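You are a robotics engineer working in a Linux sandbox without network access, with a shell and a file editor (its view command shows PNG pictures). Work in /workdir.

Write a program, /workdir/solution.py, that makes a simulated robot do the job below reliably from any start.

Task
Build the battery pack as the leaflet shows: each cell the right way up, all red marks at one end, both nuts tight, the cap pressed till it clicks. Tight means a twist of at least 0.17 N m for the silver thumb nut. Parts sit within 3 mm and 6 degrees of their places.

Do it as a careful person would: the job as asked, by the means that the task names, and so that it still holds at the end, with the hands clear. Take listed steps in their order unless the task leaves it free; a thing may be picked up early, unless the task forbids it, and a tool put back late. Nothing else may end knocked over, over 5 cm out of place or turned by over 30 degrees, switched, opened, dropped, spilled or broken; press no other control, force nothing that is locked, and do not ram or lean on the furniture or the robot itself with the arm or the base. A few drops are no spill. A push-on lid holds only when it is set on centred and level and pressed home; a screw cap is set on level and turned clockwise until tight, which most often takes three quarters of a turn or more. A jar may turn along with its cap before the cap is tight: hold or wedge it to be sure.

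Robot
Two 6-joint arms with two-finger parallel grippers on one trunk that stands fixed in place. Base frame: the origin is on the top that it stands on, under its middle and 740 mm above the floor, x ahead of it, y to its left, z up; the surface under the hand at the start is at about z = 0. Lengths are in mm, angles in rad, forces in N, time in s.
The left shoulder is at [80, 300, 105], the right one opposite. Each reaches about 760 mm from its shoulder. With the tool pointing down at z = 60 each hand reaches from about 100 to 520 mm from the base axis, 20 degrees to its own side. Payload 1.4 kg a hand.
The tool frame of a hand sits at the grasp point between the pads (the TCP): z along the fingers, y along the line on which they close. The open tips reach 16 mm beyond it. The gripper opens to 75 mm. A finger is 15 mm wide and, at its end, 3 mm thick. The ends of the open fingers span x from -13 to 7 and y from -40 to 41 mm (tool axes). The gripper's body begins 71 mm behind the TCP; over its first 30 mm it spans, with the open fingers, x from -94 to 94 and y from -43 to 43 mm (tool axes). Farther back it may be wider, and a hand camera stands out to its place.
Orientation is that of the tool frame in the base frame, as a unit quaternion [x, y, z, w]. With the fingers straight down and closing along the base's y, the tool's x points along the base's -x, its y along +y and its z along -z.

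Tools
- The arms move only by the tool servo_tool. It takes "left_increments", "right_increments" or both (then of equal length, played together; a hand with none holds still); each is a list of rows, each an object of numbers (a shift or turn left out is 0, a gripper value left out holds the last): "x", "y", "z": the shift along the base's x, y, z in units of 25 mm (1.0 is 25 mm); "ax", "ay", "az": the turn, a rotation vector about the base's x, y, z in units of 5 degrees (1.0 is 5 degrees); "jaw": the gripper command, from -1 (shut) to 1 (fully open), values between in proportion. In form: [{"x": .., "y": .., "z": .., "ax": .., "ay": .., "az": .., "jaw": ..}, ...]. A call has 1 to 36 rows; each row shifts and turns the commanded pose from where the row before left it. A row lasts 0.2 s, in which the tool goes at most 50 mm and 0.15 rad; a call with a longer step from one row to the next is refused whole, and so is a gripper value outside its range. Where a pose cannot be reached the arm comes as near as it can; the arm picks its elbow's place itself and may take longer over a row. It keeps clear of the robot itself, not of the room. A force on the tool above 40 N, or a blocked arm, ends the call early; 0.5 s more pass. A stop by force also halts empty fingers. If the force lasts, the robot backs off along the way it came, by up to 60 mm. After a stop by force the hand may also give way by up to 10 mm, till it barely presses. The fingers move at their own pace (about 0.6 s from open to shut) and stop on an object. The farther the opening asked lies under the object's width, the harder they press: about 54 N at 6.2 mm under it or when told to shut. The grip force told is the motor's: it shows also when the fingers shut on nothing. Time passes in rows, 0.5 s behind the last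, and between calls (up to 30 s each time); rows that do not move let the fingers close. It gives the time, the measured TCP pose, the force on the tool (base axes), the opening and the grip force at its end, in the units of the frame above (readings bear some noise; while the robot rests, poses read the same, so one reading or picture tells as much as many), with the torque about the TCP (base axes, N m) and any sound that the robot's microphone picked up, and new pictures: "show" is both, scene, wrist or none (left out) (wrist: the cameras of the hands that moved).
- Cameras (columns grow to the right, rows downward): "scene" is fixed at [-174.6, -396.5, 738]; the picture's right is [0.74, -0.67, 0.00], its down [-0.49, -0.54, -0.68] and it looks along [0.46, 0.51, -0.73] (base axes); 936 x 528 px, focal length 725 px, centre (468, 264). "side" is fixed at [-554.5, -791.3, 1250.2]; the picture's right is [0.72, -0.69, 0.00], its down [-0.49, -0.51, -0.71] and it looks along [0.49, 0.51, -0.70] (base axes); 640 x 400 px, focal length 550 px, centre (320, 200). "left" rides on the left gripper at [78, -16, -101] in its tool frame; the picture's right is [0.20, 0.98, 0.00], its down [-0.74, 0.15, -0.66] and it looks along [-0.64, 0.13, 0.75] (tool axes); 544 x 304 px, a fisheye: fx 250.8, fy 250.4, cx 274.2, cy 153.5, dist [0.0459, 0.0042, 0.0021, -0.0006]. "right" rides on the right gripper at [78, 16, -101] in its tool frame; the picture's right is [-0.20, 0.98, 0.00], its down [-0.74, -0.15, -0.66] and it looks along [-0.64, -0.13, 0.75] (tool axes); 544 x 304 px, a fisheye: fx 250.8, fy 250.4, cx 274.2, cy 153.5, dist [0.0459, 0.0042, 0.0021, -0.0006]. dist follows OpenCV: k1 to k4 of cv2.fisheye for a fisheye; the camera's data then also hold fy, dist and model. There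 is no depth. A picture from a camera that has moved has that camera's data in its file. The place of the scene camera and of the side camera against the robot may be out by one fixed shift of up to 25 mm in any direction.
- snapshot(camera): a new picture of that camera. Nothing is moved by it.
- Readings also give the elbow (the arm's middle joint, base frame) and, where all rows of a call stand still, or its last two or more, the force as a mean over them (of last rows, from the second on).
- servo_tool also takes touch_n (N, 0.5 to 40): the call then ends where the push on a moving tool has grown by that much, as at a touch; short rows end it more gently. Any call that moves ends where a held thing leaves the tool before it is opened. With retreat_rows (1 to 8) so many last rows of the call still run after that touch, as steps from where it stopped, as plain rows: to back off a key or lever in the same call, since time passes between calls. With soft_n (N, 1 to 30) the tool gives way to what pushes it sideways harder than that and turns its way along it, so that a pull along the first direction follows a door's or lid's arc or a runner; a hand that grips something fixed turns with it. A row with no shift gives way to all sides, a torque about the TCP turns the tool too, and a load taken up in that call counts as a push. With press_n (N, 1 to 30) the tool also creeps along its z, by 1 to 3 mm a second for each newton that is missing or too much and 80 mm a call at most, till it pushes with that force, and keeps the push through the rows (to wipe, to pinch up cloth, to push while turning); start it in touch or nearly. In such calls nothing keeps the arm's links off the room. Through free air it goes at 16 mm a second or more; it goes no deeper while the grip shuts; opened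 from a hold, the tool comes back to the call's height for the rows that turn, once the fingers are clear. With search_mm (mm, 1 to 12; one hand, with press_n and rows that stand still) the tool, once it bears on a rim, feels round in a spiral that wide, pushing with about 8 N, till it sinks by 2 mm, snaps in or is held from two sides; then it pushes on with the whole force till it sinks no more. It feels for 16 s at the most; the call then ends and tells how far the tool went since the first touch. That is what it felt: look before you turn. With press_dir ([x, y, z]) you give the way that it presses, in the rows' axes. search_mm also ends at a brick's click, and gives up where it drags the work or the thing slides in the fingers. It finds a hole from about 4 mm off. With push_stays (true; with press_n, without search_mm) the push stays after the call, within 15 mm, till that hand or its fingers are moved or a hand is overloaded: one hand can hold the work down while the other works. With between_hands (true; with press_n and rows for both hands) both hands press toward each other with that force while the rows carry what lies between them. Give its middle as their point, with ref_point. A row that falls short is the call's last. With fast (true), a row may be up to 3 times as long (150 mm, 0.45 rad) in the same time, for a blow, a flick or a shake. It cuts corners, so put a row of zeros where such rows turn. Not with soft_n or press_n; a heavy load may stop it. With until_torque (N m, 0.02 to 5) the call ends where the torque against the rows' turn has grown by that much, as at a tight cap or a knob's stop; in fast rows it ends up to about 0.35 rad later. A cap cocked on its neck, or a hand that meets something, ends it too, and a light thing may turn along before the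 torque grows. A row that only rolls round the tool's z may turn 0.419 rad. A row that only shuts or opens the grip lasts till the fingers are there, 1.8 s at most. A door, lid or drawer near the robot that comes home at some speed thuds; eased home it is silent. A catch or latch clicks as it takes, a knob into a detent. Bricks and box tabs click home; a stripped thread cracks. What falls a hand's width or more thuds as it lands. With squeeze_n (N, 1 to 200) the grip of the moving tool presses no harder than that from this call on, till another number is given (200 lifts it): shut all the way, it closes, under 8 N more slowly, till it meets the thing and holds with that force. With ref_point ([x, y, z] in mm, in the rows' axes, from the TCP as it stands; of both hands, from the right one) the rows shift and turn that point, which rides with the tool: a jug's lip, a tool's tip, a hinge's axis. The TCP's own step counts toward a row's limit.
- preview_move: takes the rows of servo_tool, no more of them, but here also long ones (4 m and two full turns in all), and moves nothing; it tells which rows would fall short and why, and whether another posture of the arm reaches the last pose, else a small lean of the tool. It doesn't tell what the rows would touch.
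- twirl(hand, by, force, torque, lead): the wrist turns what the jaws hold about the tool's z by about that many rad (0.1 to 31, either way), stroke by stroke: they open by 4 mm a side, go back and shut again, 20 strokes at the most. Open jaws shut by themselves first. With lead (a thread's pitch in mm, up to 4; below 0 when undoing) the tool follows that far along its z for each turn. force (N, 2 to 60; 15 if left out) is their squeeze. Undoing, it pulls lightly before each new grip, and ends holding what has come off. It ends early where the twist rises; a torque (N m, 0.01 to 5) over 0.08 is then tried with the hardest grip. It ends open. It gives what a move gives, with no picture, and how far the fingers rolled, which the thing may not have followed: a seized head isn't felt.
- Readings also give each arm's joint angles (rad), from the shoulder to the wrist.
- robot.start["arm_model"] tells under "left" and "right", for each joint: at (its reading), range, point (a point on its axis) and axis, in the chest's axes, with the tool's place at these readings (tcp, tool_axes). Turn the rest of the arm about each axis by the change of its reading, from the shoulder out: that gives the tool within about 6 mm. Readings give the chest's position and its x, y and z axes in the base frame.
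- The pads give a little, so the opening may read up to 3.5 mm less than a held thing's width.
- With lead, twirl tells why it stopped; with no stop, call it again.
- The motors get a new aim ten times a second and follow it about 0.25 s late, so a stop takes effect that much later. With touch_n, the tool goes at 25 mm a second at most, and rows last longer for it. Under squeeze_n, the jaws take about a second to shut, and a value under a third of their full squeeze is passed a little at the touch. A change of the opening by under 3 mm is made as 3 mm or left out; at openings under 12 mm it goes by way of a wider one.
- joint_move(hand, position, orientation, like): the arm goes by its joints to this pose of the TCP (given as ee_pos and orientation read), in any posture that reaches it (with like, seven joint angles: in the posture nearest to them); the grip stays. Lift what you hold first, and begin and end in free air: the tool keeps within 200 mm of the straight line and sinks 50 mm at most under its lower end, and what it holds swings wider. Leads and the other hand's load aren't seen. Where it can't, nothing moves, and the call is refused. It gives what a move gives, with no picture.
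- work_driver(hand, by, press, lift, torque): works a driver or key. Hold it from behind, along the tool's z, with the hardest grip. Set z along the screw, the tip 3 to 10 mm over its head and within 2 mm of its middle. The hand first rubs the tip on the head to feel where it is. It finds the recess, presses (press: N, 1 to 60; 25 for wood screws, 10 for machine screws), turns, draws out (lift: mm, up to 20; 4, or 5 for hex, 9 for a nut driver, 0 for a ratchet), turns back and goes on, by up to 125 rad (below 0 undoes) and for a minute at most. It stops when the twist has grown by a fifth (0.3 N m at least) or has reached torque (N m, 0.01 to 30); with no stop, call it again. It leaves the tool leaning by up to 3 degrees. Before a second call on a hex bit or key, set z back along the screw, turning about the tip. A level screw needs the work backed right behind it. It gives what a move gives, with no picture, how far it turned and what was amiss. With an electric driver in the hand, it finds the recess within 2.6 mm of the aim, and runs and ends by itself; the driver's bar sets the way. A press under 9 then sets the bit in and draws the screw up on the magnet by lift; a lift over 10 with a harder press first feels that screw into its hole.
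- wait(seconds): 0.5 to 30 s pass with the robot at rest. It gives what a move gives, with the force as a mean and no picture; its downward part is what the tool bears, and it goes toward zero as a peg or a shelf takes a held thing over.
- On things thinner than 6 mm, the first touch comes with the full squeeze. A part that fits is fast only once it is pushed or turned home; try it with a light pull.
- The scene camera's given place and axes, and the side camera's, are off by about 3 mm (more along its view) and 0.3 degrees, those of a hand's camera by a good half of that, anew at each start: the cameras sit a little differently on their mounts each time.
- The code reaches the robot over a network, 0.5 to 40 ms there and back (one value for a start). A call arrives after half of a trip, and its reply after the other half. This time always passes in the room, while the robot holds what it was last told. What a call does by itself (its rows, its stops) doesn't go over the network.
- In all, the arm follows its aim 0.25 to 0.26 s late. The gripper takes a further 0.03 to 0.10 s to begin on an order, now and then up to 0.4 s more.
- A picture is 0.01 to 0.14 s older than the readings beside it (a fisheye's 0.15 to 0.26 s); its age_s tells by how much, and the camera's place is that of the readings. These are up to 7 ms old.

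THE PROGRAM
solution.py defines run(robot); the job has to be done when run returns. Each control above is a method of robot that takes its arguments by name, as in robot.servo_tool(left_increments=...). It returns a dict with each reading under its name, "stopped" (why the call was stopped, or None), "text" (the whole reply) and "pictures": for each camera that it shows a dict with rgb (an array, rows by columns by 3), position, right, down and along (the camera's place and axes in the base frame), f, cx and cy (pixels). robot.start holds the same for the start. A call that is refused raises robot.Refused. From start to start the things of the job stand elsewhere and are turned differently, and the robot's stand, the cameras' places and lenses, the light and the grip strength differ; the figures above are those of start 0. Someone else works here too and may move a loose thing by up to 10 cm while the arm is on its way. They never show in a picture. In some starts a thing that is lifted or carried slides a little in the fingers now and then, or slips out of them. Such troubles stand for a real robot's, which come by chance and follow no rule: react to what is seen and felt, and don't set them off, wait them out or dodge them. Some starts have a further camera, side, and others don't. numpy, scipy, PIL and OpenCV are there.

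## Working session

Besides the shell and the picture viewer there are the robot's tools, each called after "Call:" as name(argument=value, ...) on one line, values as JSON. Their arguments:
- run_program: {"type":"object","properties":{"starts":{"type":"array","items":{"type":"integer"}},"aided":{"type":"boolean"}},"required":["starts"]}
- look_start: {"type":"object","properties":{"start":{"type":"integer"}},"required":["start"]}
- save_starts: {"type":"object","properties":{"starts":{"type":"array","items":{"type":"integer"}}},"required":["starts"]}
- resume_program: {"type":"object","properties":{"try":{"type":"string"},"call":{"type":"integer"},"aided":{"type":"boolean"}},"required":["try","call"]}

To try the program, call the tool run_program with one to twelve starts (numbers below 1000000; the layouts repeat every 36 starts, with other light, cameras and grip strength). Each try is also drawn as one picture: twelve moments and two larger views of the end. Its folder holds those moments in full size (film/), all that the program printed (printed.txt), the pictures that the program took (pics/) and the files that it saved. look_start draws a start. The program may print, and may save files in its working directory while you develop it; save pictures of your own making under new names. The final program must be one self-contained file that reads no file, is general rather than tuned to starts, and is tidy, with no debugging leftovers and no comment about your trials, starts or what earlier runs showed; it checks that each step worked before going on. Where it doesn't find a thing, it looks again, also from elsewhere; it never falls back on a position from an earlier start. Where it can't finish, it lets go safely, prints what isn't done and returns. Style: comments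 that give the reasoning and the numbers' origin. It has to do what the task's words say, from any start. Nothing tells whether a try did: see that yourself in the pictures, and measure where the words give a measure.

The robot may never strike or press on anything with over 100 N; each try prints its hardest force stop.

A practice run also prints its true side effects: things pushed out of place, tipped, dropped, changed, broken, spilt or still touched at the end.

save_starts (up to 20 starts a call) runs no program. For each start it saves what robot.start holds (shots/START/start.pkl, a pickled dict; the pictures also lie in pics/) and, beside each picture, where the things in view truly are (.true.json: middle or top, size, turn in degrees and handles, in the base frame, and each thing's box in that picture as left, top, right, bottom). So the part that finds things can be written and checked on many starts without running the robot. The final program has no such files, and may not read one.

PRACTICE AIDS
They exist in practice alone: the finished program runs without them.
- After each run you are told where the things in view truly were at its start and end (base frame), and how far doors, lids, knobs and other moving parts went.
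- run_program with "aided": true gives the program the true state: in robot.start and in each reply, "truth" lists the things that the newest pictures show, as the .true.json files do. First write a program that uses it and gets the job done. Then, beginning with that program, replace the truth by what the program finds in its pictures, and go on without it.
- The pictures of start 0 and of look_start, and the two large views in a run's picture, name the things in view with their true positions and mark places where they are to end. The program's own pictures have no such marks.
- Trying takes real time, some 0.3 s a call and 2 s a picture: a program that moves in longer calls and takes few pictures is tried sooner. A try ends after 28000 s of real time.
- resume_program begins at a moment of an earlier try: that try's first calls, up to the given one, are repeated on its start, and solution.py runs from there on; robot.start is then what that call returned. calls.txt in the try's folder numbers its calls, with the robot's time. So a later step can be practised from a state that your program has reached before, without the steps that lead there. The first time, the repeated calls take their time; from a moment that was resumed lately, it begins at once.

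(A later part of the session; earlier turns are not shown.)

```bash
cd /workdir && cat src/45_belief.py src/50_survey.py
```

```text
# ------------------------------------------------------------------ belief
# The joints are read at the motors. A link truly stands off its reading by a constant, by a sag
# under its load and by a wobble that changes as the arm moves. One Kalman filter holds these, the
# cameras' mounts and all parts, so that every picture betters all that it bears on.

WOBBLE = np.array([0.12, 0.12, 0.12, 0.15, 0.15, 0.15]) * DEG
ARM_BLOCKS = {"offset": np.full(6, 2 * DEG), "sag": np.array([0.01, 0.15, 0.2, 0.5, 0.5, 0.5]) * DEG,
              "wobble": WOBBLE, "mount": np.sqrt(np.diag(spread(1.5, 1.5, 1.5, 0.2, 0.2, 0.2)))}
FIT_FLOOR = spread(0.12, 0.12, 0.2, 0.15, 0.15, 0.1)      # what a fit is out by however good it is


class Thing:
    """A part. Its pose is given in its parent: the room (None), a hand, or the case."""

    def __init__(self, kind, M, slot):
        self.kind, self.pose, self.slot = kind, M, slot
        self.parent = self.place = None

    @property
    def shape(self):
        return SHAPES[self.kind]


class Belief:
    def __init__(self, start):
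        self.mounts = {hand: camera_mount(start, hand) for hand in HANDS}
        self.joints = {hand: read_joints(start, hand) for hand in HANDS}
        sigmas = np.tile(np.concatenate(list(ARM_BLOCKS.values())), 2)
        self.arms, self.cov = np.zeros(len(sigmas)), np.diag(sigmas ** 2)
        self.things, self.white = [], {}

    @staticmethod
    def block(hand, name):
        first = 6 * (len(ARM_BLOCKS) * HANDS.index(hand) + list(ARM_BLOCKS).index(name))
        return slice(first, first + 6)

    def error(self, hand, q):
        offset, sag, wobble = (self.arms[self.block(hand, name)] for name in ("offset", "sag", "wobble"))
        return offset + sag * gravity_torques(q, hand) + wobble

    def true_joints(self, hand, q=None):
        q = self.joints[hand] if q is None else q
        return q + self.error(hand, q)

    def mount(self, hand):
        return self.mounts[hand] @ exp(self.arms[self.block(hand, "mount")])

    def where(self, what):
        """The true pose of the room, a hand's tool or a thing."""
        if what is None:
            return np.eye(4)
        return fk(self.true_joints(what), what) if what in HANDS else self.where(what.parent) @ what.pose

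    def jacobian(self, what):
        """Its twist, in its own axes, for each unknown."""
        J = np.zeros((6, len(self.cov)))
        if what in HANDS:
            twists = joint_twists(self.true_joints(what), what)
            J[:, self.block(what, "offset")] = J[:, self.block(what, "wobble")] = twists
            J[:, self.block(what, "sag")] = twists * gravity_torques(self.joints[what], what)
        elif what is not None:
            J = adjoint(inv(what.pose)) @ self.jacobian(what.parent)
            J[:, what.slot] = np.eye(6)
        return J

    def camera_jacobian(self, hand):
        J = adjoint(inv(self.mount(hand))) @ self.jacobian(hand)
        J[:, self.block(hand, "mount")] = np.eye(6)
        return J

    def aim(self, view):
        """Tells a view where its camera and the robot stood."""
        joints = {hand: self.true_joints(hand, view.joints[hand]) for hand in HANDS}
        view.camera = fk(joints[view.hand], view.hand) @ self.mount(view.hand)
        view.robot = [body for hand in HANDS
                      for body in arm_solids(joints[hand], hand, view.widths[hand], hand != view.hand)]
        view.white = self.white.get(view.hand)

    def follow(self, joints):
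        """The arms have moved: each joint's wobble is forgotten over some degrees of its travel."""
        for hand in HANDS:
            travel = np.abs(joints[hand] - self.joints[hand])
            keep, rows = np.exp(-(travel + 0.3 * travel.max()) / (12 * DEG)), self.block(hand, "wobble")
            self.arms[rows] *= keep
            self.cov[rows] *= keep[:, None]
            self.cov[:, rows] *= keep
            self.cov[rows, rows] += np.diag((1 - keep ** 2) * WOBBLE ** 2)
        self.joints = dict(joints)

    def add(self, kind, M, cov):
        n = len(self.cov)
        self.cov = np.pad(self.cov, (0, 6))
        self.things.append(Thing(kind, M, slice(n, n + 6)))
        self.reset(self.things[-1], None, M, cov)
        return self.things[-1]

    def reset(self, thing, parent, M, cov):
        thing.parent, thing.pose = parent, M
        self.cov[thing.slot] = self.cov[:, thing.slot] = 0
        self.cov[thing.slot, thing.slot] = cov

    def shake(self, thing, cov):
        self.cov[thing.slot, thing.slot] += cov

    def hand_to(self, thing, parent, cov):
        """Gives a thing another parent where it stands."""
        M = inv(self.where(parent)) @ self.where(thing)
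        F = np.eye(len(self.cov))
        F[thing.slot] = self.jacobian(thing) - adjoint(inv(M)) @ self.jacobian(parent)
        self.cov = F @ self.cov @ F.T
        thing.parent, thing.pose = parent, M
        self.shake(thing, cov)

    def correct(self, step):
        self.arms = self.arms + step[:len(self.arms)]
        for thing in self.things:
            thing.pose = thing.pose @ exp(step[thing.slot])

    def learn(self, J, miss, sigmas):
        """Takes in that J times the unknowns' change is `miss`, give or take the sigmas."""
        gain = self.cov @ J.T @ np.linalg.inv(J @ self.cov @ J.T + np.diag(np.square(sigmas)))
        self.cov = self.cov - gain @ J @ self.cov
        self.cov = (self.cov + self.cov.T) / 2
        self.correct(gain @ miss)

    def rest(self, thing, z, sigma_z, sigma_tilt):
        """Takes in that a thing stands upright with its origin at this height."""
        M = self.where(thing)
        J = np.kron(np.eye(2), M[:3, :3]) @ self.jacobian(thing)
        self.learn(J[2:5], np.r_[z - M[2, 3], np.cross(M[:3, 2] * np.sign(M[2, 2]), EZ)[:2]],
                   (sigma_z, sigma_tilt * DEG, sigma_tilt * DEG))

    def family(self, parent):
        """The things that move with a hand or a thing, that thing included."""
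        return [t for t in self.things if parent in (t, t.parent, getattr(t.parent, "parent", t))]

    def bodies(self, but=()):
        return [(self.where(t), solid) for t in self.things if t not in but for solid in t.shape.solids]

    def observe(self, view, thing, need=0.45, mover=None, slacks=()):
        """Fits a thing in a view taken as the arms now stand, and takes the fit in if it is good. It, or the
        `mover` that it rides on, may have shifted unseen by one of the slacks; such a fit must be much better."""
        self.aim(view)
        M, slot, blockers = self.where(thing), (mover or thing).slot, self.bodies(but=[thing])
        J = self.jacobian(thing) - adjoint(inv(M) @ view.camera) @ self.camera_jacobian(view.hand)
        merit, fit, cov = -1, None, None
        for k, slack in enumerate([0, *slacks]):
            if merit + 0.1 * k < 0.85:
                wider = self.cov.copy()
                wider[slot, slot] += slack
                other = Fit([view], thing.shape, M, J @ wider @ J.T + FIT_FLOOR, blockers)
                if other.quality - 0.1 * k > merit:
                    merit, fit, cov = other.quality - 0.1 * k, other, wider
        fit.good = (fit.quality + merit) / 2 >= need and fit.count >= 14
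        if fit.good:
            prior = J @ cov @ J.T + FIT_FLOOR
            gain = cov @ J.T @ np.linalg.inv(prior)
            cov = cov - gain @ (prior - np.linalg.inv(np.linalg.inv(prior) + fit.information)) @ gain.T
            self.cov = (cov + cov.T) / 2
            self.correct(gain @ log(inv(M) @ fit.pose))
        return fit
# ------------------------------------------------------------------ survey

# The table as far as the arms reach it, in maps of 2 mm cells; a row is one x.
CELL = 2.0
MAP_X, MAP_Y = np.arange(-40, 680, CELL), np.arange(-720, 800, CELL)
MAP_XY = grid(MAP_X, MAP_Y).reshape(len(MAP_X), len(MAP_Y), 2)
IN_REACH = np.any([np.linalg.norm(MAP_XY - arm_base(hand)[:2], axis=-1) < 620 for hand in HANDS], 0)


def map_window(view, reach=400):
    x, y = view.camera[:2, 3]
    return (slice(*np.searchsorted(MAP_X, (x - reach, x + reach))),
            slice(*np.searchsorted(MAP_Y, (y - reach, y + reach))))


def fill(image, points, value):
    """Paints the ground under some points into a map."""
    cells = (points[:, :2] - MAP_XY[0, 0])[:, ::-1] / CELL
    cv2.fillConvexPoly(image, cv2.convexHull(np.rint(cells).astype(np.int32)), value)


def map_pixels(view, z):
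    """The window of the map that a view covers, its pixels at height z, and how well each is seen."""
    window = map_window(view)
    xy = MAP_XY[window]
    points = np.concatenate([xy, np.full(xy.shape[:2] + (1,), z)], -1)
    uv = view.project(points)
    steep = unit(view.camera[:3, 3] - points)[..., 2]
    return window, uv, (sample(view.free(), uv) > 0.99) * view.inside(uv) * ramp(steep, 0.6, 1) ** 2


def matched_rays(views):
    """Pairs of sight lines to the same speck, found in the pictures laid flat on the table."""
    sift, found = cv2.SIFT_create(500, contrastThreshold=0.03), []
    for view in views:
        window, uv, seen = map_pixels(view, 10)
        flat = sample(cv2.cvtColor(view.rgb, cv2.COLOR_RGB2GRAY), uv)
        mask = cv2.erode((seen > 0).astype(np.uint8), np.ones((9, 9)))
        # Laid flat, all pictures are turned alike, so the specks need no angle.
        keys = [cv2.KeyPoint(*k, 0, 1, o) for *k, o in sorted({(*k.pt, k.size, k.octave)
                                                               for k in sift.detect(flat, mask)})]
        keys, codes = sift.compute(flat, keys)
        if keys:
            at = np.array([k.pt for k in keys])[:, ::-1] * CELL + MAP_XY[window][0, 0]
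            found.append((view, at, unit(codes), view.rays(view.project(np.c_[at, np.full(len(at), 10)]))))
    pairs = []
    for (a, at_a, code_a, rays_a), (b, at_b, code_b, rays_b) in itertools.combinations(found, 2):
        likeness = code_a @ code_b.T * (np.linalg.norm(at_a[:, None] - at_b, axis=2) < 70)
        best, ranked = likeness.argmax(1), np.sort(likeness, 1)
        good = (ranked[:, -1] > 0.88) & (likeness.argmax(0)[best] == np.arange(len(best)))
        good &= 1 - ranked[:, -1] < 0.6 * (1 - ranked[:, -2])
        pairs += [(views.index(a), views.index(b), rays_a[i], rays_b[best[i]]) for i in np.nonzero(good)[0]]
    return [np.array(column) for column in zip(*pairs)]


def calibrate(views, belief):
    """Finds the arms' errors, and each view's own, that make matched sight lines meet."""
    ia, ib, rays_a, rays_b = matched_rays(views)

    def misses(a, b, slack):
        ea, eb = a[ia, :3, 3], b[ib, :3, 3]
        ra, rb = np.einsum("nij,nj->ni", a[ia, :3, :3], rays_a), np.einsum("nij,nj->ni", b[ib, :3, :3], rays_b)
        # Most specks are some 8 mm high. Another height only shifts the two along one line.
        gap = (ea + ra * (8 - ea[:, 2:]) / ra[:, 2:] - eb - rb * (8 - eb[:, 2:]) / rb[:, 2:])[:, :2]
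        drift = ra[:, :2] / ra[:, 2:] - rb[:, :2] / rb[:, 2:]
        along = unit(drift)
        return np.r_[(gap[:, 0] * along[:, 1] - gap[:, 1] * along[:, 0]) / slack,
                     (gap * along).sum(1) / (slack + 10 * np.linalg.norm(drift, axis=1))]

    n, start = len(belief.arms), belief.arms.copy()
    prior = np.diag(np.r_[np.zeros(n), np.tile(1 / WOBBLE ** 2, len(views))])
    prior[:n, :n] = np.linalg.inv(belief.cov[:n, :n])
    x = np.zeros(len(prior))
    for slack in (16, 12, 9, 6, 4, 3, 2, 1.5, 1.5, 1.5, 1.5, 1.5):
        chain = np.zeros((len(views), 6, len(x)))
        for i, view in enumerate(views):
            own, wobble = slice(n + 6 * i, n + 6 * i + 6), belief.block(view.hand, "wobble")
            belief.arms = start + x[:n]
            belief.arms[wobble] = x[own]
            belief.joints = dict(view.joints)
            belief.aim(view)
            chain[i, :, :n] = belief.camera_jacobian(view.hand)[:, :n]
            chain[i, :, own], chain[i, :, wobble] = chain[i, :, wobble], 0
        cameras = np.array([view.camera for view in views])
        miss, J = misses(cameras, cameras, slack), 0
        for k in range(6):
            moved = cameras @ exp(1e-5 * np.eye(6)[k])
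            J = (J + (misses(moved, cameras, slack) - miss)[:, None] / 1e-5 * chain[np.tile(ia, 2), k]
                 + (misses(cameras, moved, slack) - miss)[:, None] / 1e-5 * chain[np.tile(ib, 2), k])
        weight = 1 / (1 + miss ** 2) ** 2
        information = (J.T * weight) @ J + prior
        x -= np.linalg.solve(information, (J.T * weight) @ miss + prior @ x)
    # One speck is in many pairs, so the result is less sure than their number says.
    belief.cov[:n, :n] = np.linalg.inv(0.1 * information + 0.9 * prior)[:n, :n]
    belief.arms = start + x[:n]


class Mosaics:
    """Colour grades of all survey pictures, laid on level planes and averaged."""

    def __init__(self, views):
        self.views, self.laid, self.maps = views, {}, {}

    def __call__(self, colour, z):
        if z not in self.laid:
            self.laid[z] = [map_pixels(view, z) for view in self.views]
        if (colour, z) not in self.maps:
            total, weight = np.zeros((2,) + MAP_XY.shape[:2], np.float32)
            for view, (window, uv, seen) in zip(self.views, self.laid[z]):
                seen = seen * (0.15 if view.dazzled() else 1)
                total[window] += seen * sample(view.colour(colour), uv)
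                weight[window] += seen
            self.maps[colour, z] = total / (weight + 1e-4)
        return self.maps[colour, z]


def boxes(*spans):
    return lambda x, y: np.any([(x0 <= x) & (x <= x1) & (y0 <= y) & (y <= y1) for x0, x1, y0, y1 in spans], 0)


def discs(r, *centres):
    return lambda x, y: np.any([np.hypot(x - cx, y - cy) <= r for cx, cy in centres or [(0, 0)]], 0)


def without(a, b):
    return lambda x, y: a(x, y) & ~b(x, y)


def border(half_x, half_y, gap=3, width=5):
    a, b = half_x + gap, half_y + gap
    return without(boxes((-a - width, a + width, -b - width, b + width)), boxes((-a, a, -b, b)))


MARKS = boxes((-68, -52, 13, 24), (-68, -52, -24, -13))
BETWEEN_MARKS = boxes((-68, -52, -8, 8), (-46, -36, -26, 26))
SLAB = without(boxes((-68, 68, -27, 27)), MARKS)
HOLES = discs(7, *CELL_HOLES)
WEB = without(SLAB, discs(11, *CELL_HOLES))
PLATE_ENDS = boxes((-6, 6, 7, 16), (-6, 6, -16, -7))
ALONE = ("table", 12, border(10, 22, 6), boxes((-10, 10, -22, 22)), 0.7)
LYING = turn(y=np.pi / 2)

# How a part shows from above: its kind, its pose, the turn after which it looks the same, and clues.
# A clue is a colour, a height, where that colour is, where it is not, and the step that counts in full.
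LOOKS = (
    ("case", shift(), 360, (("red", 30, MARKS, BETWEEN_MARKS, 0.6), ("dark", 30, WEB, None, 1),
                            ("light", 30, WEB, HOLES, 0.25))),
    ("cover", shift(z=6), 360, (("red", 14, MARKS, BETWEEN_MARKS, 0.6), ("dark", 14, SLAB, None, 1),
                                ("brass", 22, boxes((-20, -4, -4, 4)), SLAB, 0.6))),
    ("board", shift(z=6), 360, (("red", 8, MARKS, BETWEEN_MARKS, 0.6), ("green", 8, SLAB, border(70, 29), 0.8))),
    ("frame", shift(z=4), 180, (("light", 8, WEB, HOLES, 0.6), ("pale", 8, WEB, None, 1))),
    ("red plate", shift(), 180, (("red", 8, boxes((-8, 8, -19, 19)), border(10, 22), 0.8),)),
    ("blue plate", shift(), 180, (("blue", 8, boxes((-20, 20, -19, 19)), None, 1),)),
    ("black plate", shift(), 180, (("black", 12, boxes((-7, 7, -16, 16)), border(10, 22), 0.6),
                                   ("brass", 12, discs(4), PLATE_ENDS, 0.3), ALONE)),
    ("black plate", shift(), 180, (("black", 12, PLATE_ENDS, None, 0.6), ("bright", 12, discs(4), PLATE_ENDS, 0.35),
                                   ("copper", 12, border(7, 16, 0, 7), PLATE_ENDS, 0.25), ALONE)),      # in a glare
    ("nut", shift(), 0, (("light", 8, without(discs(10), discs(5)), discs(2.5), 0.6),
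                         ("light", 8, without(discs(10), discs(5)), without(discs(17), discs(13)), 0.5))),
    ("cap", shift(), 180, (("orange", 8, boxes((-10, 10, -6, 6)), border(10, 6), 0.8),)),
    ("cell", shift(z=36), 0, (("red", 62, discs(9), without(discs(22), discs(15)), 0.7),)),
    ("cell", shift(z=14) @ LYING, 360, (("teal", 14, boxes((-32, 19, -8, 8)), border(32, 9), 0.8),
                                        ("red", 14, boxes((21, 32, -8, 8)), None, 0.8))),
    ("panel", shift(z=6), 180, (("yellow", 46, boxes((-44, 44, -2, 2)), border(45, 9), 0.6),)),
)


def candidates(mosaics, period, clues, most, within=IN_REACH):
    """The best places and headings for a look, as (score, pose)."""
    def kernel(region, angle):
        axis = np.arange(-88, 88.1, 1.0)
        x, y = np.meshgrid(axis, axis, indexing="ij")
        c, s = np.cos(angle), np.sin(angle)
        mask = cv2.blur(region(c * x + s * y, c * y - s * x).astype(np.float32), (3, 3))[::2, ::2]
        return mask / mask.sum()

    best, best_angle = np.zeros((2,) + MAP_XY.shape[:2], np.float32)
    for angle in np.arange(0, max(period, 1), 9) * DEG:
        score = 1
        for colour, z, inside, outside, full in clues:
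            k = kernel(inside, angle) - (kernel(outside, angle) if outside else 0)
            cut = 44 - np.abs(np.array(np.nonzero(k)) - 44).max()
            k = k[cut:89 - cut, cut:89 - cut]
            score = score * np.clip(cv2.filter2D(mosaics(colour, z), -1, k) / full, 0.03, 1.2)
        best_angle[score > best] = angle
        best = np.maximum(best, score)
    best, out = best ** (1 / len(clues)) * within, []
    for _ in range(most):
        at = np.unravel_index(best.argmax(), best.shape)
        if best[at] < 0.25:
            break
        out.append((float(best[at]), shift(*MAP_XY[at]) @ turn(z=best_angle[at])))
        cv2.circle(best, (int(at[1]), int(at[0])), 9, 0, -1)
    return out


def best_views(views, M, most):
    def merit(view):
        uv = view.project(carry(M, grid((-25, 0, 25), (-25, 0, 25), (10,))))
        return (np.mean(view.inside(uv) * sample(view.free(), uv)) ** 2 * (0.5 if view.dazzled() else 1)
                / np.linalg.norm(view.camera[:3, 3] - M[:3, 3]))
    return sorted(views, key=merit, reverse=True)[:most]


WOOD_TOP = 14       # the trays, racks and stands are about this high
COUNTS = {**dict.fromkeys(SHAPES, 1), "cell": 8, "panel": 2, "nut": 2}


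def middle(kind, M):
    return carry(M, SHAPES[kind].solids[0].centre if kind != "cell" else np.zeros(3))


def detect(mosaics, wanted, fixed, doubt):
    """Kinds and poses of up to so many loose parts of each kind. `fixed` are bodies known to be there, and
    `doubt` tells how good a fit has to be for a kind at a pose."""
    fits, found, bodies = [], [], list(fixed)
    for kind, rest, period, clues in LOOKS:
        for score, M in candidates(mosaics, period, clues, wanted[kind] + 5) if wanted[kind] else ():
            slab = SHAPES[kind].solids[0].radius > 60       # these may lie aslant on other things
            prior = spread(3, 3, 5, 7, 5, 5) if slab else spread(2, 2, 3, 4, 4, 5)
            fit = Fit(best_views(mosaics.views, M, 4), SHAPES[kind], M @ rest, prior, fixed, 1.2)
            fits.append((fit.quality * np.sqrt(min(score, 1)), kind, fit.pose))
    for merit, kind, M in sorted(fits, key=lambda f: -f[0]):
        centre = middle(kind, M)
        taken = any(solid.distance(carry(inv(B), centre)) < 1.5 for B, solid in bodies)
        if merit > doubt(kind, M) and not taken and sum(k == kind for k, *_ in found) < wanted[kind]:
            found.append((kind, M, merit))
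            bodies += [(M, solid) for solid in SHAPES[kind].solids]
    return found


def terrain(views, bodies):
    """A height for each cell of the map that all else than the parts is taken to stay under."""
    table, wood, weight = np.zeros((3,) + MAP_XY.shape[:2], np.float32)
    under = np.zeros(MAP_XY.shape[:2], np.uint8)
    outlines = [carry(M, solid.corners) for M, solid in bodies]
    for corners in outlines:
        fill(under, corners, 1)
    for view in views:
        parts = np.zeros(view.rgb.shape[:2], np.uint8)
        for corners in outlines:
            uv = view.project((corners[:, None] + corners).reshape(-1, 3) / 2)
            if view.inside(uv, -20).any():
                cv2.fillConvexPoly(parts, cv2.convexHull(np.rint(uv).astype(np.int32)), 1)
        window, uv, seen = map_pixels(view, 4)
        seen = seen * (sample(cv2.dilate(parts, np.ones((7, 7))), uv) == 0) * (0.15 if view.dazzled() else 1)
        table[window] += seen * sample(view.colour("table"), uv)
        wood[window] += seen * sample(view.colour("wood"), uv)
        weight[window] += seen
    under = cv2.dilate(under, np.ones((7, 7))) > 0
    table, wood = table / (weight + 1e-3), wood / (weight + 1e-3)
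    unknown = ((table + wood < 0.5) & ~under).astype(np.uint8)
    unknown = cv2.morphologyEx(unknown, cv2.MORPH_OPEN, np.ones((3, 3)))
    # Pale paper passes for table, so a leaflet, far off and wide, is taken to fill all behind its front.
    far = cv2.morphologyEx(unknown * (MAP_XY[..., 0] > 470), cv2.MORPH_CLOSE, np.ones((5, 21)))
    front = cv2.morphologyEx(np.maximum.accumulate(far, 0), cv2.MORPH_OPEN, np.ones((1, 100)))
    unknown |= front
    # Things stand no taller than they look wide from several sides; the leaflet slopes at some 65 degrees.
    inward = cv2.distanceTransform(unknown, cv2.DIST_L2, 5) * CELL
    wooden = cv2.morphologyEx(((wood > 0.4) & ~under).astype(np.uint8), cv2.MORPH_OPEN, np.ones((2, 2)))
    return np.maximum(np.minimum(unknown * (8 + 2.4 * inward), 300), wooden * WOOD_TOP)
```

```bash
cd /workdir && cat src/60_motion.py src/70_scene.py
```

```text
# ------------------------------------------------------------------ motion

ROW_TIME = 0.2
ROW_SHIFT, ROW_TURN = 46, 0.14          # just under what a row may do
FULL_OPEN = 75


class Stuck(Exception):
    """A move or a step cannot go on as it was planned."""


def gap(bodies, points, limit=20.0):
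    """The least distance from the bodies to the points, up to a limit."""
    for M, solid in bodies:
        off = points - carry(M, solid.centre)
        near = points[np.einsum("ij,ij->i", off, off) < (solid.radius + max(limit, 0)) ** 2]
        if len(near):
            limit = min(limit, solid.distance((near - M[:3, 3]) @ M[:3, :3]).min())
    return limit


ARM_SKINS = {solid: solid.skin(9) for solid in
             [s for _, s in FINGERS + list(ARM_BODY)] + HAND_BODY + list(CAMERA_BOX.values())}

# The robot's mast stands on a foot at the origin and leans back by 23 degrees.
MAST = np.concatenate([prism(0, 0, 58, (0, 60), 16).skin(8),
                       carry(shift(z=60) @ turn(y=-23 * DEG), prism(0, 0, 30, (0, 500)).skin(14))])


class Room:
    """What one arm has to keep clear of; the other arm as it stands, or in the posture `beside`."""

    def __init__(self, arms, hand, but=(), beside=None):
        belief, other = arms.belief, OTHER[hand]
        self.hand = hand
        clouds = [carry(belief.where(t), t.shape.skin) for t in belief.things if t not in (*but, *belief.family(hand))]
        near = arm_solids(belief.true_joints(other) if beside is None else beside, other, arms.width(other))
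        near.append((link_poses(belief.true_joints(hand), hand)[0], ARM_BODY[0][1]))
        clouds += [carry(M, ARM_SKINS[solid]) for M, solid in near] + [MAST]
        land = np.c_[MAP_XY[::2, ::2].reshape(-1, 2), arms.ground[::2, ::2].ravel()]
        self.wood = land[land[:, 2] == WOOD_TOP]
        self.hard = np.concatenate(clouds + [land[(land[:, 2] > 0) & (land[:, 2] != WOOD_TOP)]])

    def clearance(self, q, width, load=(), wood=False):
        """The room left round the arm at true joints q; the fingertips may reach the table."""
        bodies = arm_solids(q, self.hand, width)[2:]
        tool = fk(q, self.hand)
        points = self.wood if wood else self.hard
        points = points[np.abs(points[:, :2] - tool[:2, 3]).max(1) < 330]
        tips = [b for b in bodies if b[1].corners[:, 2].max() == TIP]
        bulk = [b for b in bodies if b[1].corners[:, 2].max() != TIP]
        lowest = min(carry(M, solid.corners)[:, 2].min() for M, solid in bulk)
        # Far from the fingertips the shapes and their places are less sure, hence the 2 mm.
        return gap(tips + [(tool @ M, solid) for M, solid in load], points, min(gap(bulk, points), lowest + 4) - 2)


def backed(tool, by, up=EZ):
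    """A tool pose drawn back upward, but in the plane of its fingers."""
    y = tool[..., :3, 1]
    out = tool.copy()
    out[..., :3, 3] += by * unit(up - (y @ up)[..., None] * y)
    return out


def eased(count):
    """Fractions of a way for so many rows, gentle at both ends."""
    t = np.arange(1, count + 1) / count
    return 0.35 * t + 0.65 * (0.5 - 0.5 * np.cos(np.pi * t))


class Arms:
    """Moves the two arms, to true poses, and keeps the belief in step with the readings."""

    def __init__(self, robot):
        self.robot, self.reply = robot, robot.start
        self.belief = Belief(robot.start)
        self.aims = {hand: read_pose(robot.start, hand) for hand in HANDS}      # where the rows have left off
        self.ground = np.zeros(MAP_XY.shape[:2])
        self.failures = 0       # in the step at hand

    def width(self, hand):
        return self.reply[hand + "_gripper_width"]

    def held(self, hand):
        return next((t for t in self.belief.things if t.parent == hand), None)

    def load(self, hand):
        thing = self.held(hand)
        return [(thing.pose, solid) for solid in thing.shape.solids] if thing else []

    def call(self, tool, **arguments):
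        try:
            self.reply = getattr(self.robot, tool)(**arguments)
        except self.robot.Refused as refusal:
            raise Stuck(f"{tool} was refused: {refusal}") from refusal
        self.belief.follow({hand: read_joints(self.reply, hand) for hand in HANDS})
        return self.reply

    def play(self, paths, widths=None, **options):
        """Runs poses, as the readings would give them, as rows. Returns why it stopped early, or None."""
        count = max(map(len, paths.values()))
        for first in range(0, count, 36):
            arguments = {}
            for hand, path in paths.items():
                rows = arguments[hand + "_increments"] = []
                for M in (list(path) + [path[-1]] * (count - len(path)))[first:first + 36]:
                    step = np.r_[(M - self.aims[hand])[:3, 3] / 25, rotvec(M @ inv(self.aims[hand])) / (5 * DEG)]
                    rows.append(dict(zip(("x", "y", "z", "ax", "ay", "az"), step.tolist())))
                    self.aims[hand] = M
                if hand in (widths or {}):
                    rows[0]["jaw"] = float(np.clip(2 * widths[hand] / FULL_OPEN - 1, -1, 1))
            reply = self.call("servo_tool", **arguments, **options)
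            short = "out of reach" in reply["text"]
            for hand in paths:
                if reply["stopped"] or short or "press_n" in options or "soft_n" in options:
                    self.aims[hand] = read_pose(reply, hand)
            if reply["stopped"] or short:
                return reply["stopped"] or "out of reach"
        return None

    def as_read(self, hand, M):
        """The joint readings at which the tool truly has this pose."""
        q = ik(M, hand)
        if joint_room(q) < -0.06:
            raise Stuck("a pose is out of reach")
        return q - self.belief.error(hand, q)

    def joint_rows(self, hand, postures, pace=1.0):
        knots = np.array([ik(self.aims[hand], hand)] + list(postures))
        knots[0] = self.belief.joints[hand] if np.isnan(knots[0]).any() else knots[0]
        fine = np.concatenate([np.linspace(a, b, 12, endpoint=False) for a, b in zip(knots, knots[1:])] + [knots[-1:]])
        poses = [fk(q, hand) for q in fine]
        effort = np.cumsum([0] + [max(np.linalg.norm((b - a)[:3, 3]) / ROW_SHIFT,
                                      np.linalg.norm(rotvec(b @ inv(a))) / ROW_TURN, 1e-6)
                                  for a, b in zip(poses, poses[1:])])
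        at = effort[-1] * eased(int(1.42 * effort[-1] / pace) + 2)
        return [fk(q, hand) for q in np.stack([np.interp(at, effort, column) for column in fine.T], 1)]

    def route(self, hand, goal, width):
        """True postures that lead to a goal posture with room to spare."""
        room, start, load = Room(self, hand), self.belief.true_joints(hand), self.load(hand)

        def clear(q):
            low = min([carry(fk(q, hand) @ M, s.corners)[:, 2].min() for M, s in load] + [fk(q, hand)[2, 3] - TIP])
            return min(room.clearance(q, width, load), low - WOOD_TOP + 12)

        def tightest(way, floor):
            least = 20
            for a, b in zip([start] + way, way):
                for q in np.linspace(a, b, int(np.abs(b - a) @ (24, 22, 20, 12, 10, 6)) + 2)[1:]:
                    # Near its ends a way need have no more room than they have.
                    ends = [c - 1.5 + 12 * np.abs(q - end).max() for end, c in ((start, first), (goal, last))]
                    least = min(least, clear(q) - min(12, *ends))
                    if least < floor:
                        return least
            return least

        def raised(q, by):
            return np.clip(q - by * np.array([0, 0.55, 0.45, 0, 0, 0]), Q_LOW + 0.15, Q_HIGH - 0.25)

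        def drawn(q):
            back = ik(backed(fk(q, hand), 45), hand)
            return back if joint_room(back) > 0.05 else raised(q, 0.15)

        first, last = clear(start), clear(goal)
        ways = [[goal], [drawn(start), drawn(goal), goal]] + [
            [raised(start, a), raised(goal, b), goal] for a, b in ((0.15, 0.15), (0.35, 0.35), (0.35, 0), (0, 0.35), (0.6, 0.6))]
        ways.append([drawn(start), raised(drawn(start), 0.25), raised(drawn(goal), 0.25), drawn(goal), goal])
        best, best_way = -np.inf, None
        for i in range(100):
            if i < len(ways):
                way = ways[i]
            else:       # none of the plain ways will do, so the best one is bent at random
                vias = best_way[:-1] or np.linspace(start, goal, 4)[1:3]
                way = [raised(q + RNG.normal(0, RNG.choice((0.04, 0.1, 0.25)), 6), 0) for q in vias] + [goal]
            # With the wrist over the base, the robot would swing the arm round the other way.
            if all(np.linalg.norm((link_poses(q, hand)[4][:3, 3] - arm_base(hand))[:2]) > 60 for q in way[:-1]):
                best, best_way = max((best, best_way), (tightest(way, best), way), key=lambda b: b[0])
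            if best >= (-1 if i < len(ways) - 1 else -4):
                break
        if best < -7:
            raise Stuck("there is no free way for the arm")
        return best_way

    def travel(self, hand, goal, width=None):
        """Goes through free air to a true pose or posture."""
        goal = ik(goal, hand) if goal.ndim == 2 else goal
        if joint_room(goal) < -0.06:
            raise Stuck("a pose is out of reach")
        for _ in range(3):
            way = self.route(hand, goal, max(self.width(hand), width or 0))
            postures = [np.clip(q - self.belief.error(hand, q), Q_LOW + 0.01, Q_HIGH - 0.01) for q in way]
            stop = self.play({hand: self.joint_rows(hand, postures)}, None if width is None else {hand: width})
            if stop != "out of reach":
                break
        if stop:
            raise Stuck(f"the {hand} arm stopped on its way: {stop}")

    def line(self, hand, goal, speed):
        """Rows straight from where the rows left off to a pose in reading terms, at so many mm a second."""
        start = self.aims[hand]
        count = max(np.linalg.norm((goal - start)[:3, 3]) / (speed * ROW_TIME),
                    1.5 * np.linalg.norm(rotvec(goal @ inv(start))) / ROW_TURN)
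        return [blend(start, goal, t) for t in eased(int(count) + 1)]

    def glide(self, hand, goal, speed=70, width=None, **options):
        """Goes straight to a true pose. Returns why it stopped early, or None."""
        rows = self.line(hand, fk(self.as_read(hand, goal), hand), speed)
        return self.play({hand: rows}, None if width is None else {hand: width}, **options)

    def settle(self, hand, goal, tolerance=1.0, tries=5, reach=20):
        """Friction leaves the tool a millimetre or two off. Small steps work that off, sideways above all,
        for the held part or else the fingertips, out to `reach` from their middle."""
        held = self.held(hand)
        tip = np.array([0, 0, TIP]) if held is None else held.pose[:3, 3]
        for _ in range(tries):
            now = self.belief.where(hand)
            off, turned = carry(now, tip) - carry(goal, tip), rotvec(now @ inv(goal))
            if np.linalg.norm(off[:2]) + reach * abs(turned[2]) < tolerance and abs(off[2]) < max(tolerance, 1.3):
                return True
            step = self.aims[hand] @ exp(0.7 * log(inv(now) @ goal))
            if joint_room(ik(step, hand)) < 0.005 or self.play({hand: [step]}):
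                break
        return False

    def jaws(self, hand, width, **options):
        self.play({hand: [self.aims[hand]] * 2}, {hand: width}, **options)
        return self.width(hand)

    def look(self, *hands):
        self.play({hand: [self.aims[hand]] for hand in hands}, show="wrist")
        views = [View(self.reply, hand) for hand in hands]
        for view in views:
            self.belief.aim(view)
        return views
# ----------------------------------------------------------- looking round

def parked(hand):
    return np.array([0.25 * SIDE[hand], -0.35, 0.1, 1.4, 0, 0])


def survey_postures(hand):
    """With the wrist bent so, the camera looks straight down from some 360 mm, past the shut fingers."""
    for bend, bases in ((-1, (10, 35, 62, -15, -42)), (1, (-62, -35, -10, 15, 42))):
        for i, base in enumerate(bases):
            shoulder, elbow = ((0.25, -0.2), (-0.1, 0.2))[i % 2]
            yield np.array([base * DEG, shoulder, elbow, 1.45, 0.72 * bend, 1.6 * bend + 0.2 * SIDE[hand]])


class Lost(Stuck):
    """A part is not where it was believed to be."""


class Scene(Arms):
    """Adds the finding of the parts."""

    def __init__(self, robot):
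        super().__init__(robot)
        self.bare = self.ground == 0
        self.refuted = []       # kinds and places where a close look showed nothing
        self.missing = dict.fromkeys(COUNTS, 0)     # how often a kind was sought in vain

    @property
    def case(self):
        return next((t for t in self.belief.things if t.kind == "case"), None)

    def loose(self, kind=None):
        return [t for t in self.belief.things if t.parent is None and t.kind != "case" and kind in (None, t.kind)]

    def seated(self):
        return sorted((t for t in self.belief.things if t.place), key=lambda t: t.pose[2, 3])

    def top(self):
        """What shows best where the pack stands: the topmost of case, frame, board and cover."""
        return ([self.case] + [t for t in self.seated() if t.kind in SLABS])[-1]

    def see(self, hand, *things):
        """Takes a picture and finds these things in it. Says of each whether it showed."""
        view, = self.look(hand)
        return [self.find(view, thing) for thing in things]

    def find(self, view, thing):
        belief = self.belief
        if thing.parent in HANDS:       # it may have slid or swung between the pads
            pads = inv(thing.pose) @ shift(z=TIP - 4)
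            slacks = [spread_at(pads, k, 0.3, k, 1, 2.5 * k, 1) for k in (3, 8)]
        elif thing.parent is None:      # it may have been pushed along the table
            slacks = [spread_at(pose(belief.where(thing)[:3, :3].T), k, k, 1, 1, 1, k) for k in (4, 13)]
        else:                           # it may be caught above its seat
            slacks = [spread(1.5, 1.5, k, 4, 4, 3) for k in (3, 9)]
        shown = (thing is self.case and self.top() is not thing
                 and belief.observe(view, self.top(), mover=thing, slacks=slacks).good)
        return belief.observe(view, thing, slacks=() if shown else slacks).good or shown

    def both(self, postures):
        stop = self.play({hand: self.joint_rows(hand, [postures[hand]]) for hand in HANDS}, dict.fromkeys(HANDS, 0))
        if stop:
            raise Stuck(f"the arms stopped while looking round: {stop}")

    def look_round(self):
        """Pictures of the whole table; each further time from other places."""
        belief, views, high, swing = self.belief, [], np.array([0.2, -0.35, 1.45, 0, 0]), np.zeros(6)
        if belief.white:
            swing[0] = RNG.uniform(-0.15, 0.15)
            for hand in HANDS:
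                self.travel(hand, np.r_[0, high])
        else:
            self.both({hand: np.r_[belief.joints[hand][0], high] for hand in HANDS})
        for postures in zip(*map(survey_postures, HANDS)):
            self.both(dict(zip(HANDS, postures + swing)))
            views += self.look(*HANDS)
        self.both({hand: parked(hand) for hand in HANDS})
        if belief.white:
            calibrate(views, copy.deepcopy(belief))
        else:
            belief.white = {hand: table_colour([v for v in views if v.hand == hand]) for hand in HANDS}
            calibrate(views, belief)
        for view in views:
            view.maps.clear()
        return views

    def doubt(self, kind, M):
        """Other kits have parts much like the nuts and the cap, so those have to fit well at first."""
        again = sum(k == kind and np.linalg.norm(at - M[:2, 3]) < 15 for k, at in self.refuted)
        return {"nut": 0.66, "cap": 0.57}.get(kind, 0.36) * 0.85 ** self.missing[kind] + 0.06 * again ** 2

    def find_pack(self, mosaics):
        """Looks for the pack's red marks near where it stood, in case it has been moved."""
        belief, top = self.belief, self.top()
        old, rise = belief.where(self.case), inv(belief.where(self.case)) @ belief.where(top)
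        marks = {"board": 84, "cover": 93}.get(top.kind, CASE_TOP)
        near = np.linalg.norm(MAP_XY - old[:2, 3], axis=-1) < 170
        clues = (("red", marks, MARKS, boxes((-68, -52, -8, 8)), 0.5),)
        best = 0.4, None
        for k, M in enumerate([old] + [M for _, M in candidates(mosaics, 360, clues, 10, near)]):
            others = [(M @ t.pose, solid) for t in self.seated() if t is not top for solid in t.shape.solids]
            fit = Fit(best_views(mosaics.views, M, 4), top.shape, M @ rise, spread(3, 3, 3, 1.5, 1.5, 4), others, 1.2)
            best = max(best, (fit.quality + 0.08 * (k == 0), fit.pose @ inv(rise)), key=lambda b: b[0])
        note('pack', round(best[0], 2), None if best[1] is None else log(inv(old) @ best[1]).round(2))
        if best[1] is None:
            raise Lost("the pack is not to be seen")
        belief.reset(self.case, None, best[1], spread(3, 3, 4, 4, 4, 3))

    def survey(self):
        """Looks over the whole table and finds the pack and all loose parts anew."""
        belief = self.belief
        mosaics = Mosaics(self.look_round())
        if self.case and self.case.parent is None:
            self.find_pack(mosaics)
        for thing in self.loose():
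            belief.things.remove(thing)
        wanted = {kind: n - sum(t.kind == kind for t in belief.things) for kind, n in COUNTS.items()}
        for kind, M, merit in detect(mosaics, wanted, belief.bodies(), self.doubt):
            note('found', kind, M[:3, 3].round(), round(heading(M) / DEG), round(tilt(M) / DEG), round(merit, 2))
            belief.add(kind, M, spread(3, 3, 4, 4, 4, 3))
        if not self.case:
            self.missing["case"] += 1
            raise Lost("the case is not to be seen")
        if self.case.parent is None:
            belief.rest(self.case, 0, 0.2, 0.1)
        self.ground = terrain(mosaics.views, belief.bodies())
        # What lies under a raised part is not known, and the robot's feet look like the table.
        bare = ((self.ground == 0) & IN_REACH & (np.linalg.norm(MAP_XY, axis=-1) > 66)).astype(np.uint8)
        for corners in ([carry(belief.where(t), t.shape.corners) for t in self.loose() if belief.where(t)[2, 3] > 4.5]
                        + [arm_base(hand) + grid((-70, 60), (-110, 110), (0,)) for hand in HANDS]):
            fill(bare, corners, 0)
        self.bare = bare > 0
        # The large parts, of known size, tell the arms' errors better than specks can.
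        large = [self.top()] + self.loose("frame") + self.loose("cover")
        for view in mosaics.views:
            belief.follow(view.joints)
            for thing in large:
                if view in best_views(mosaics.views, belief.where(thing), 6):
                    belief.observe(view, thing, 0.6)
        belief.follow({hand: read_joints(self.reply, hand) for hand in HANDS})
```

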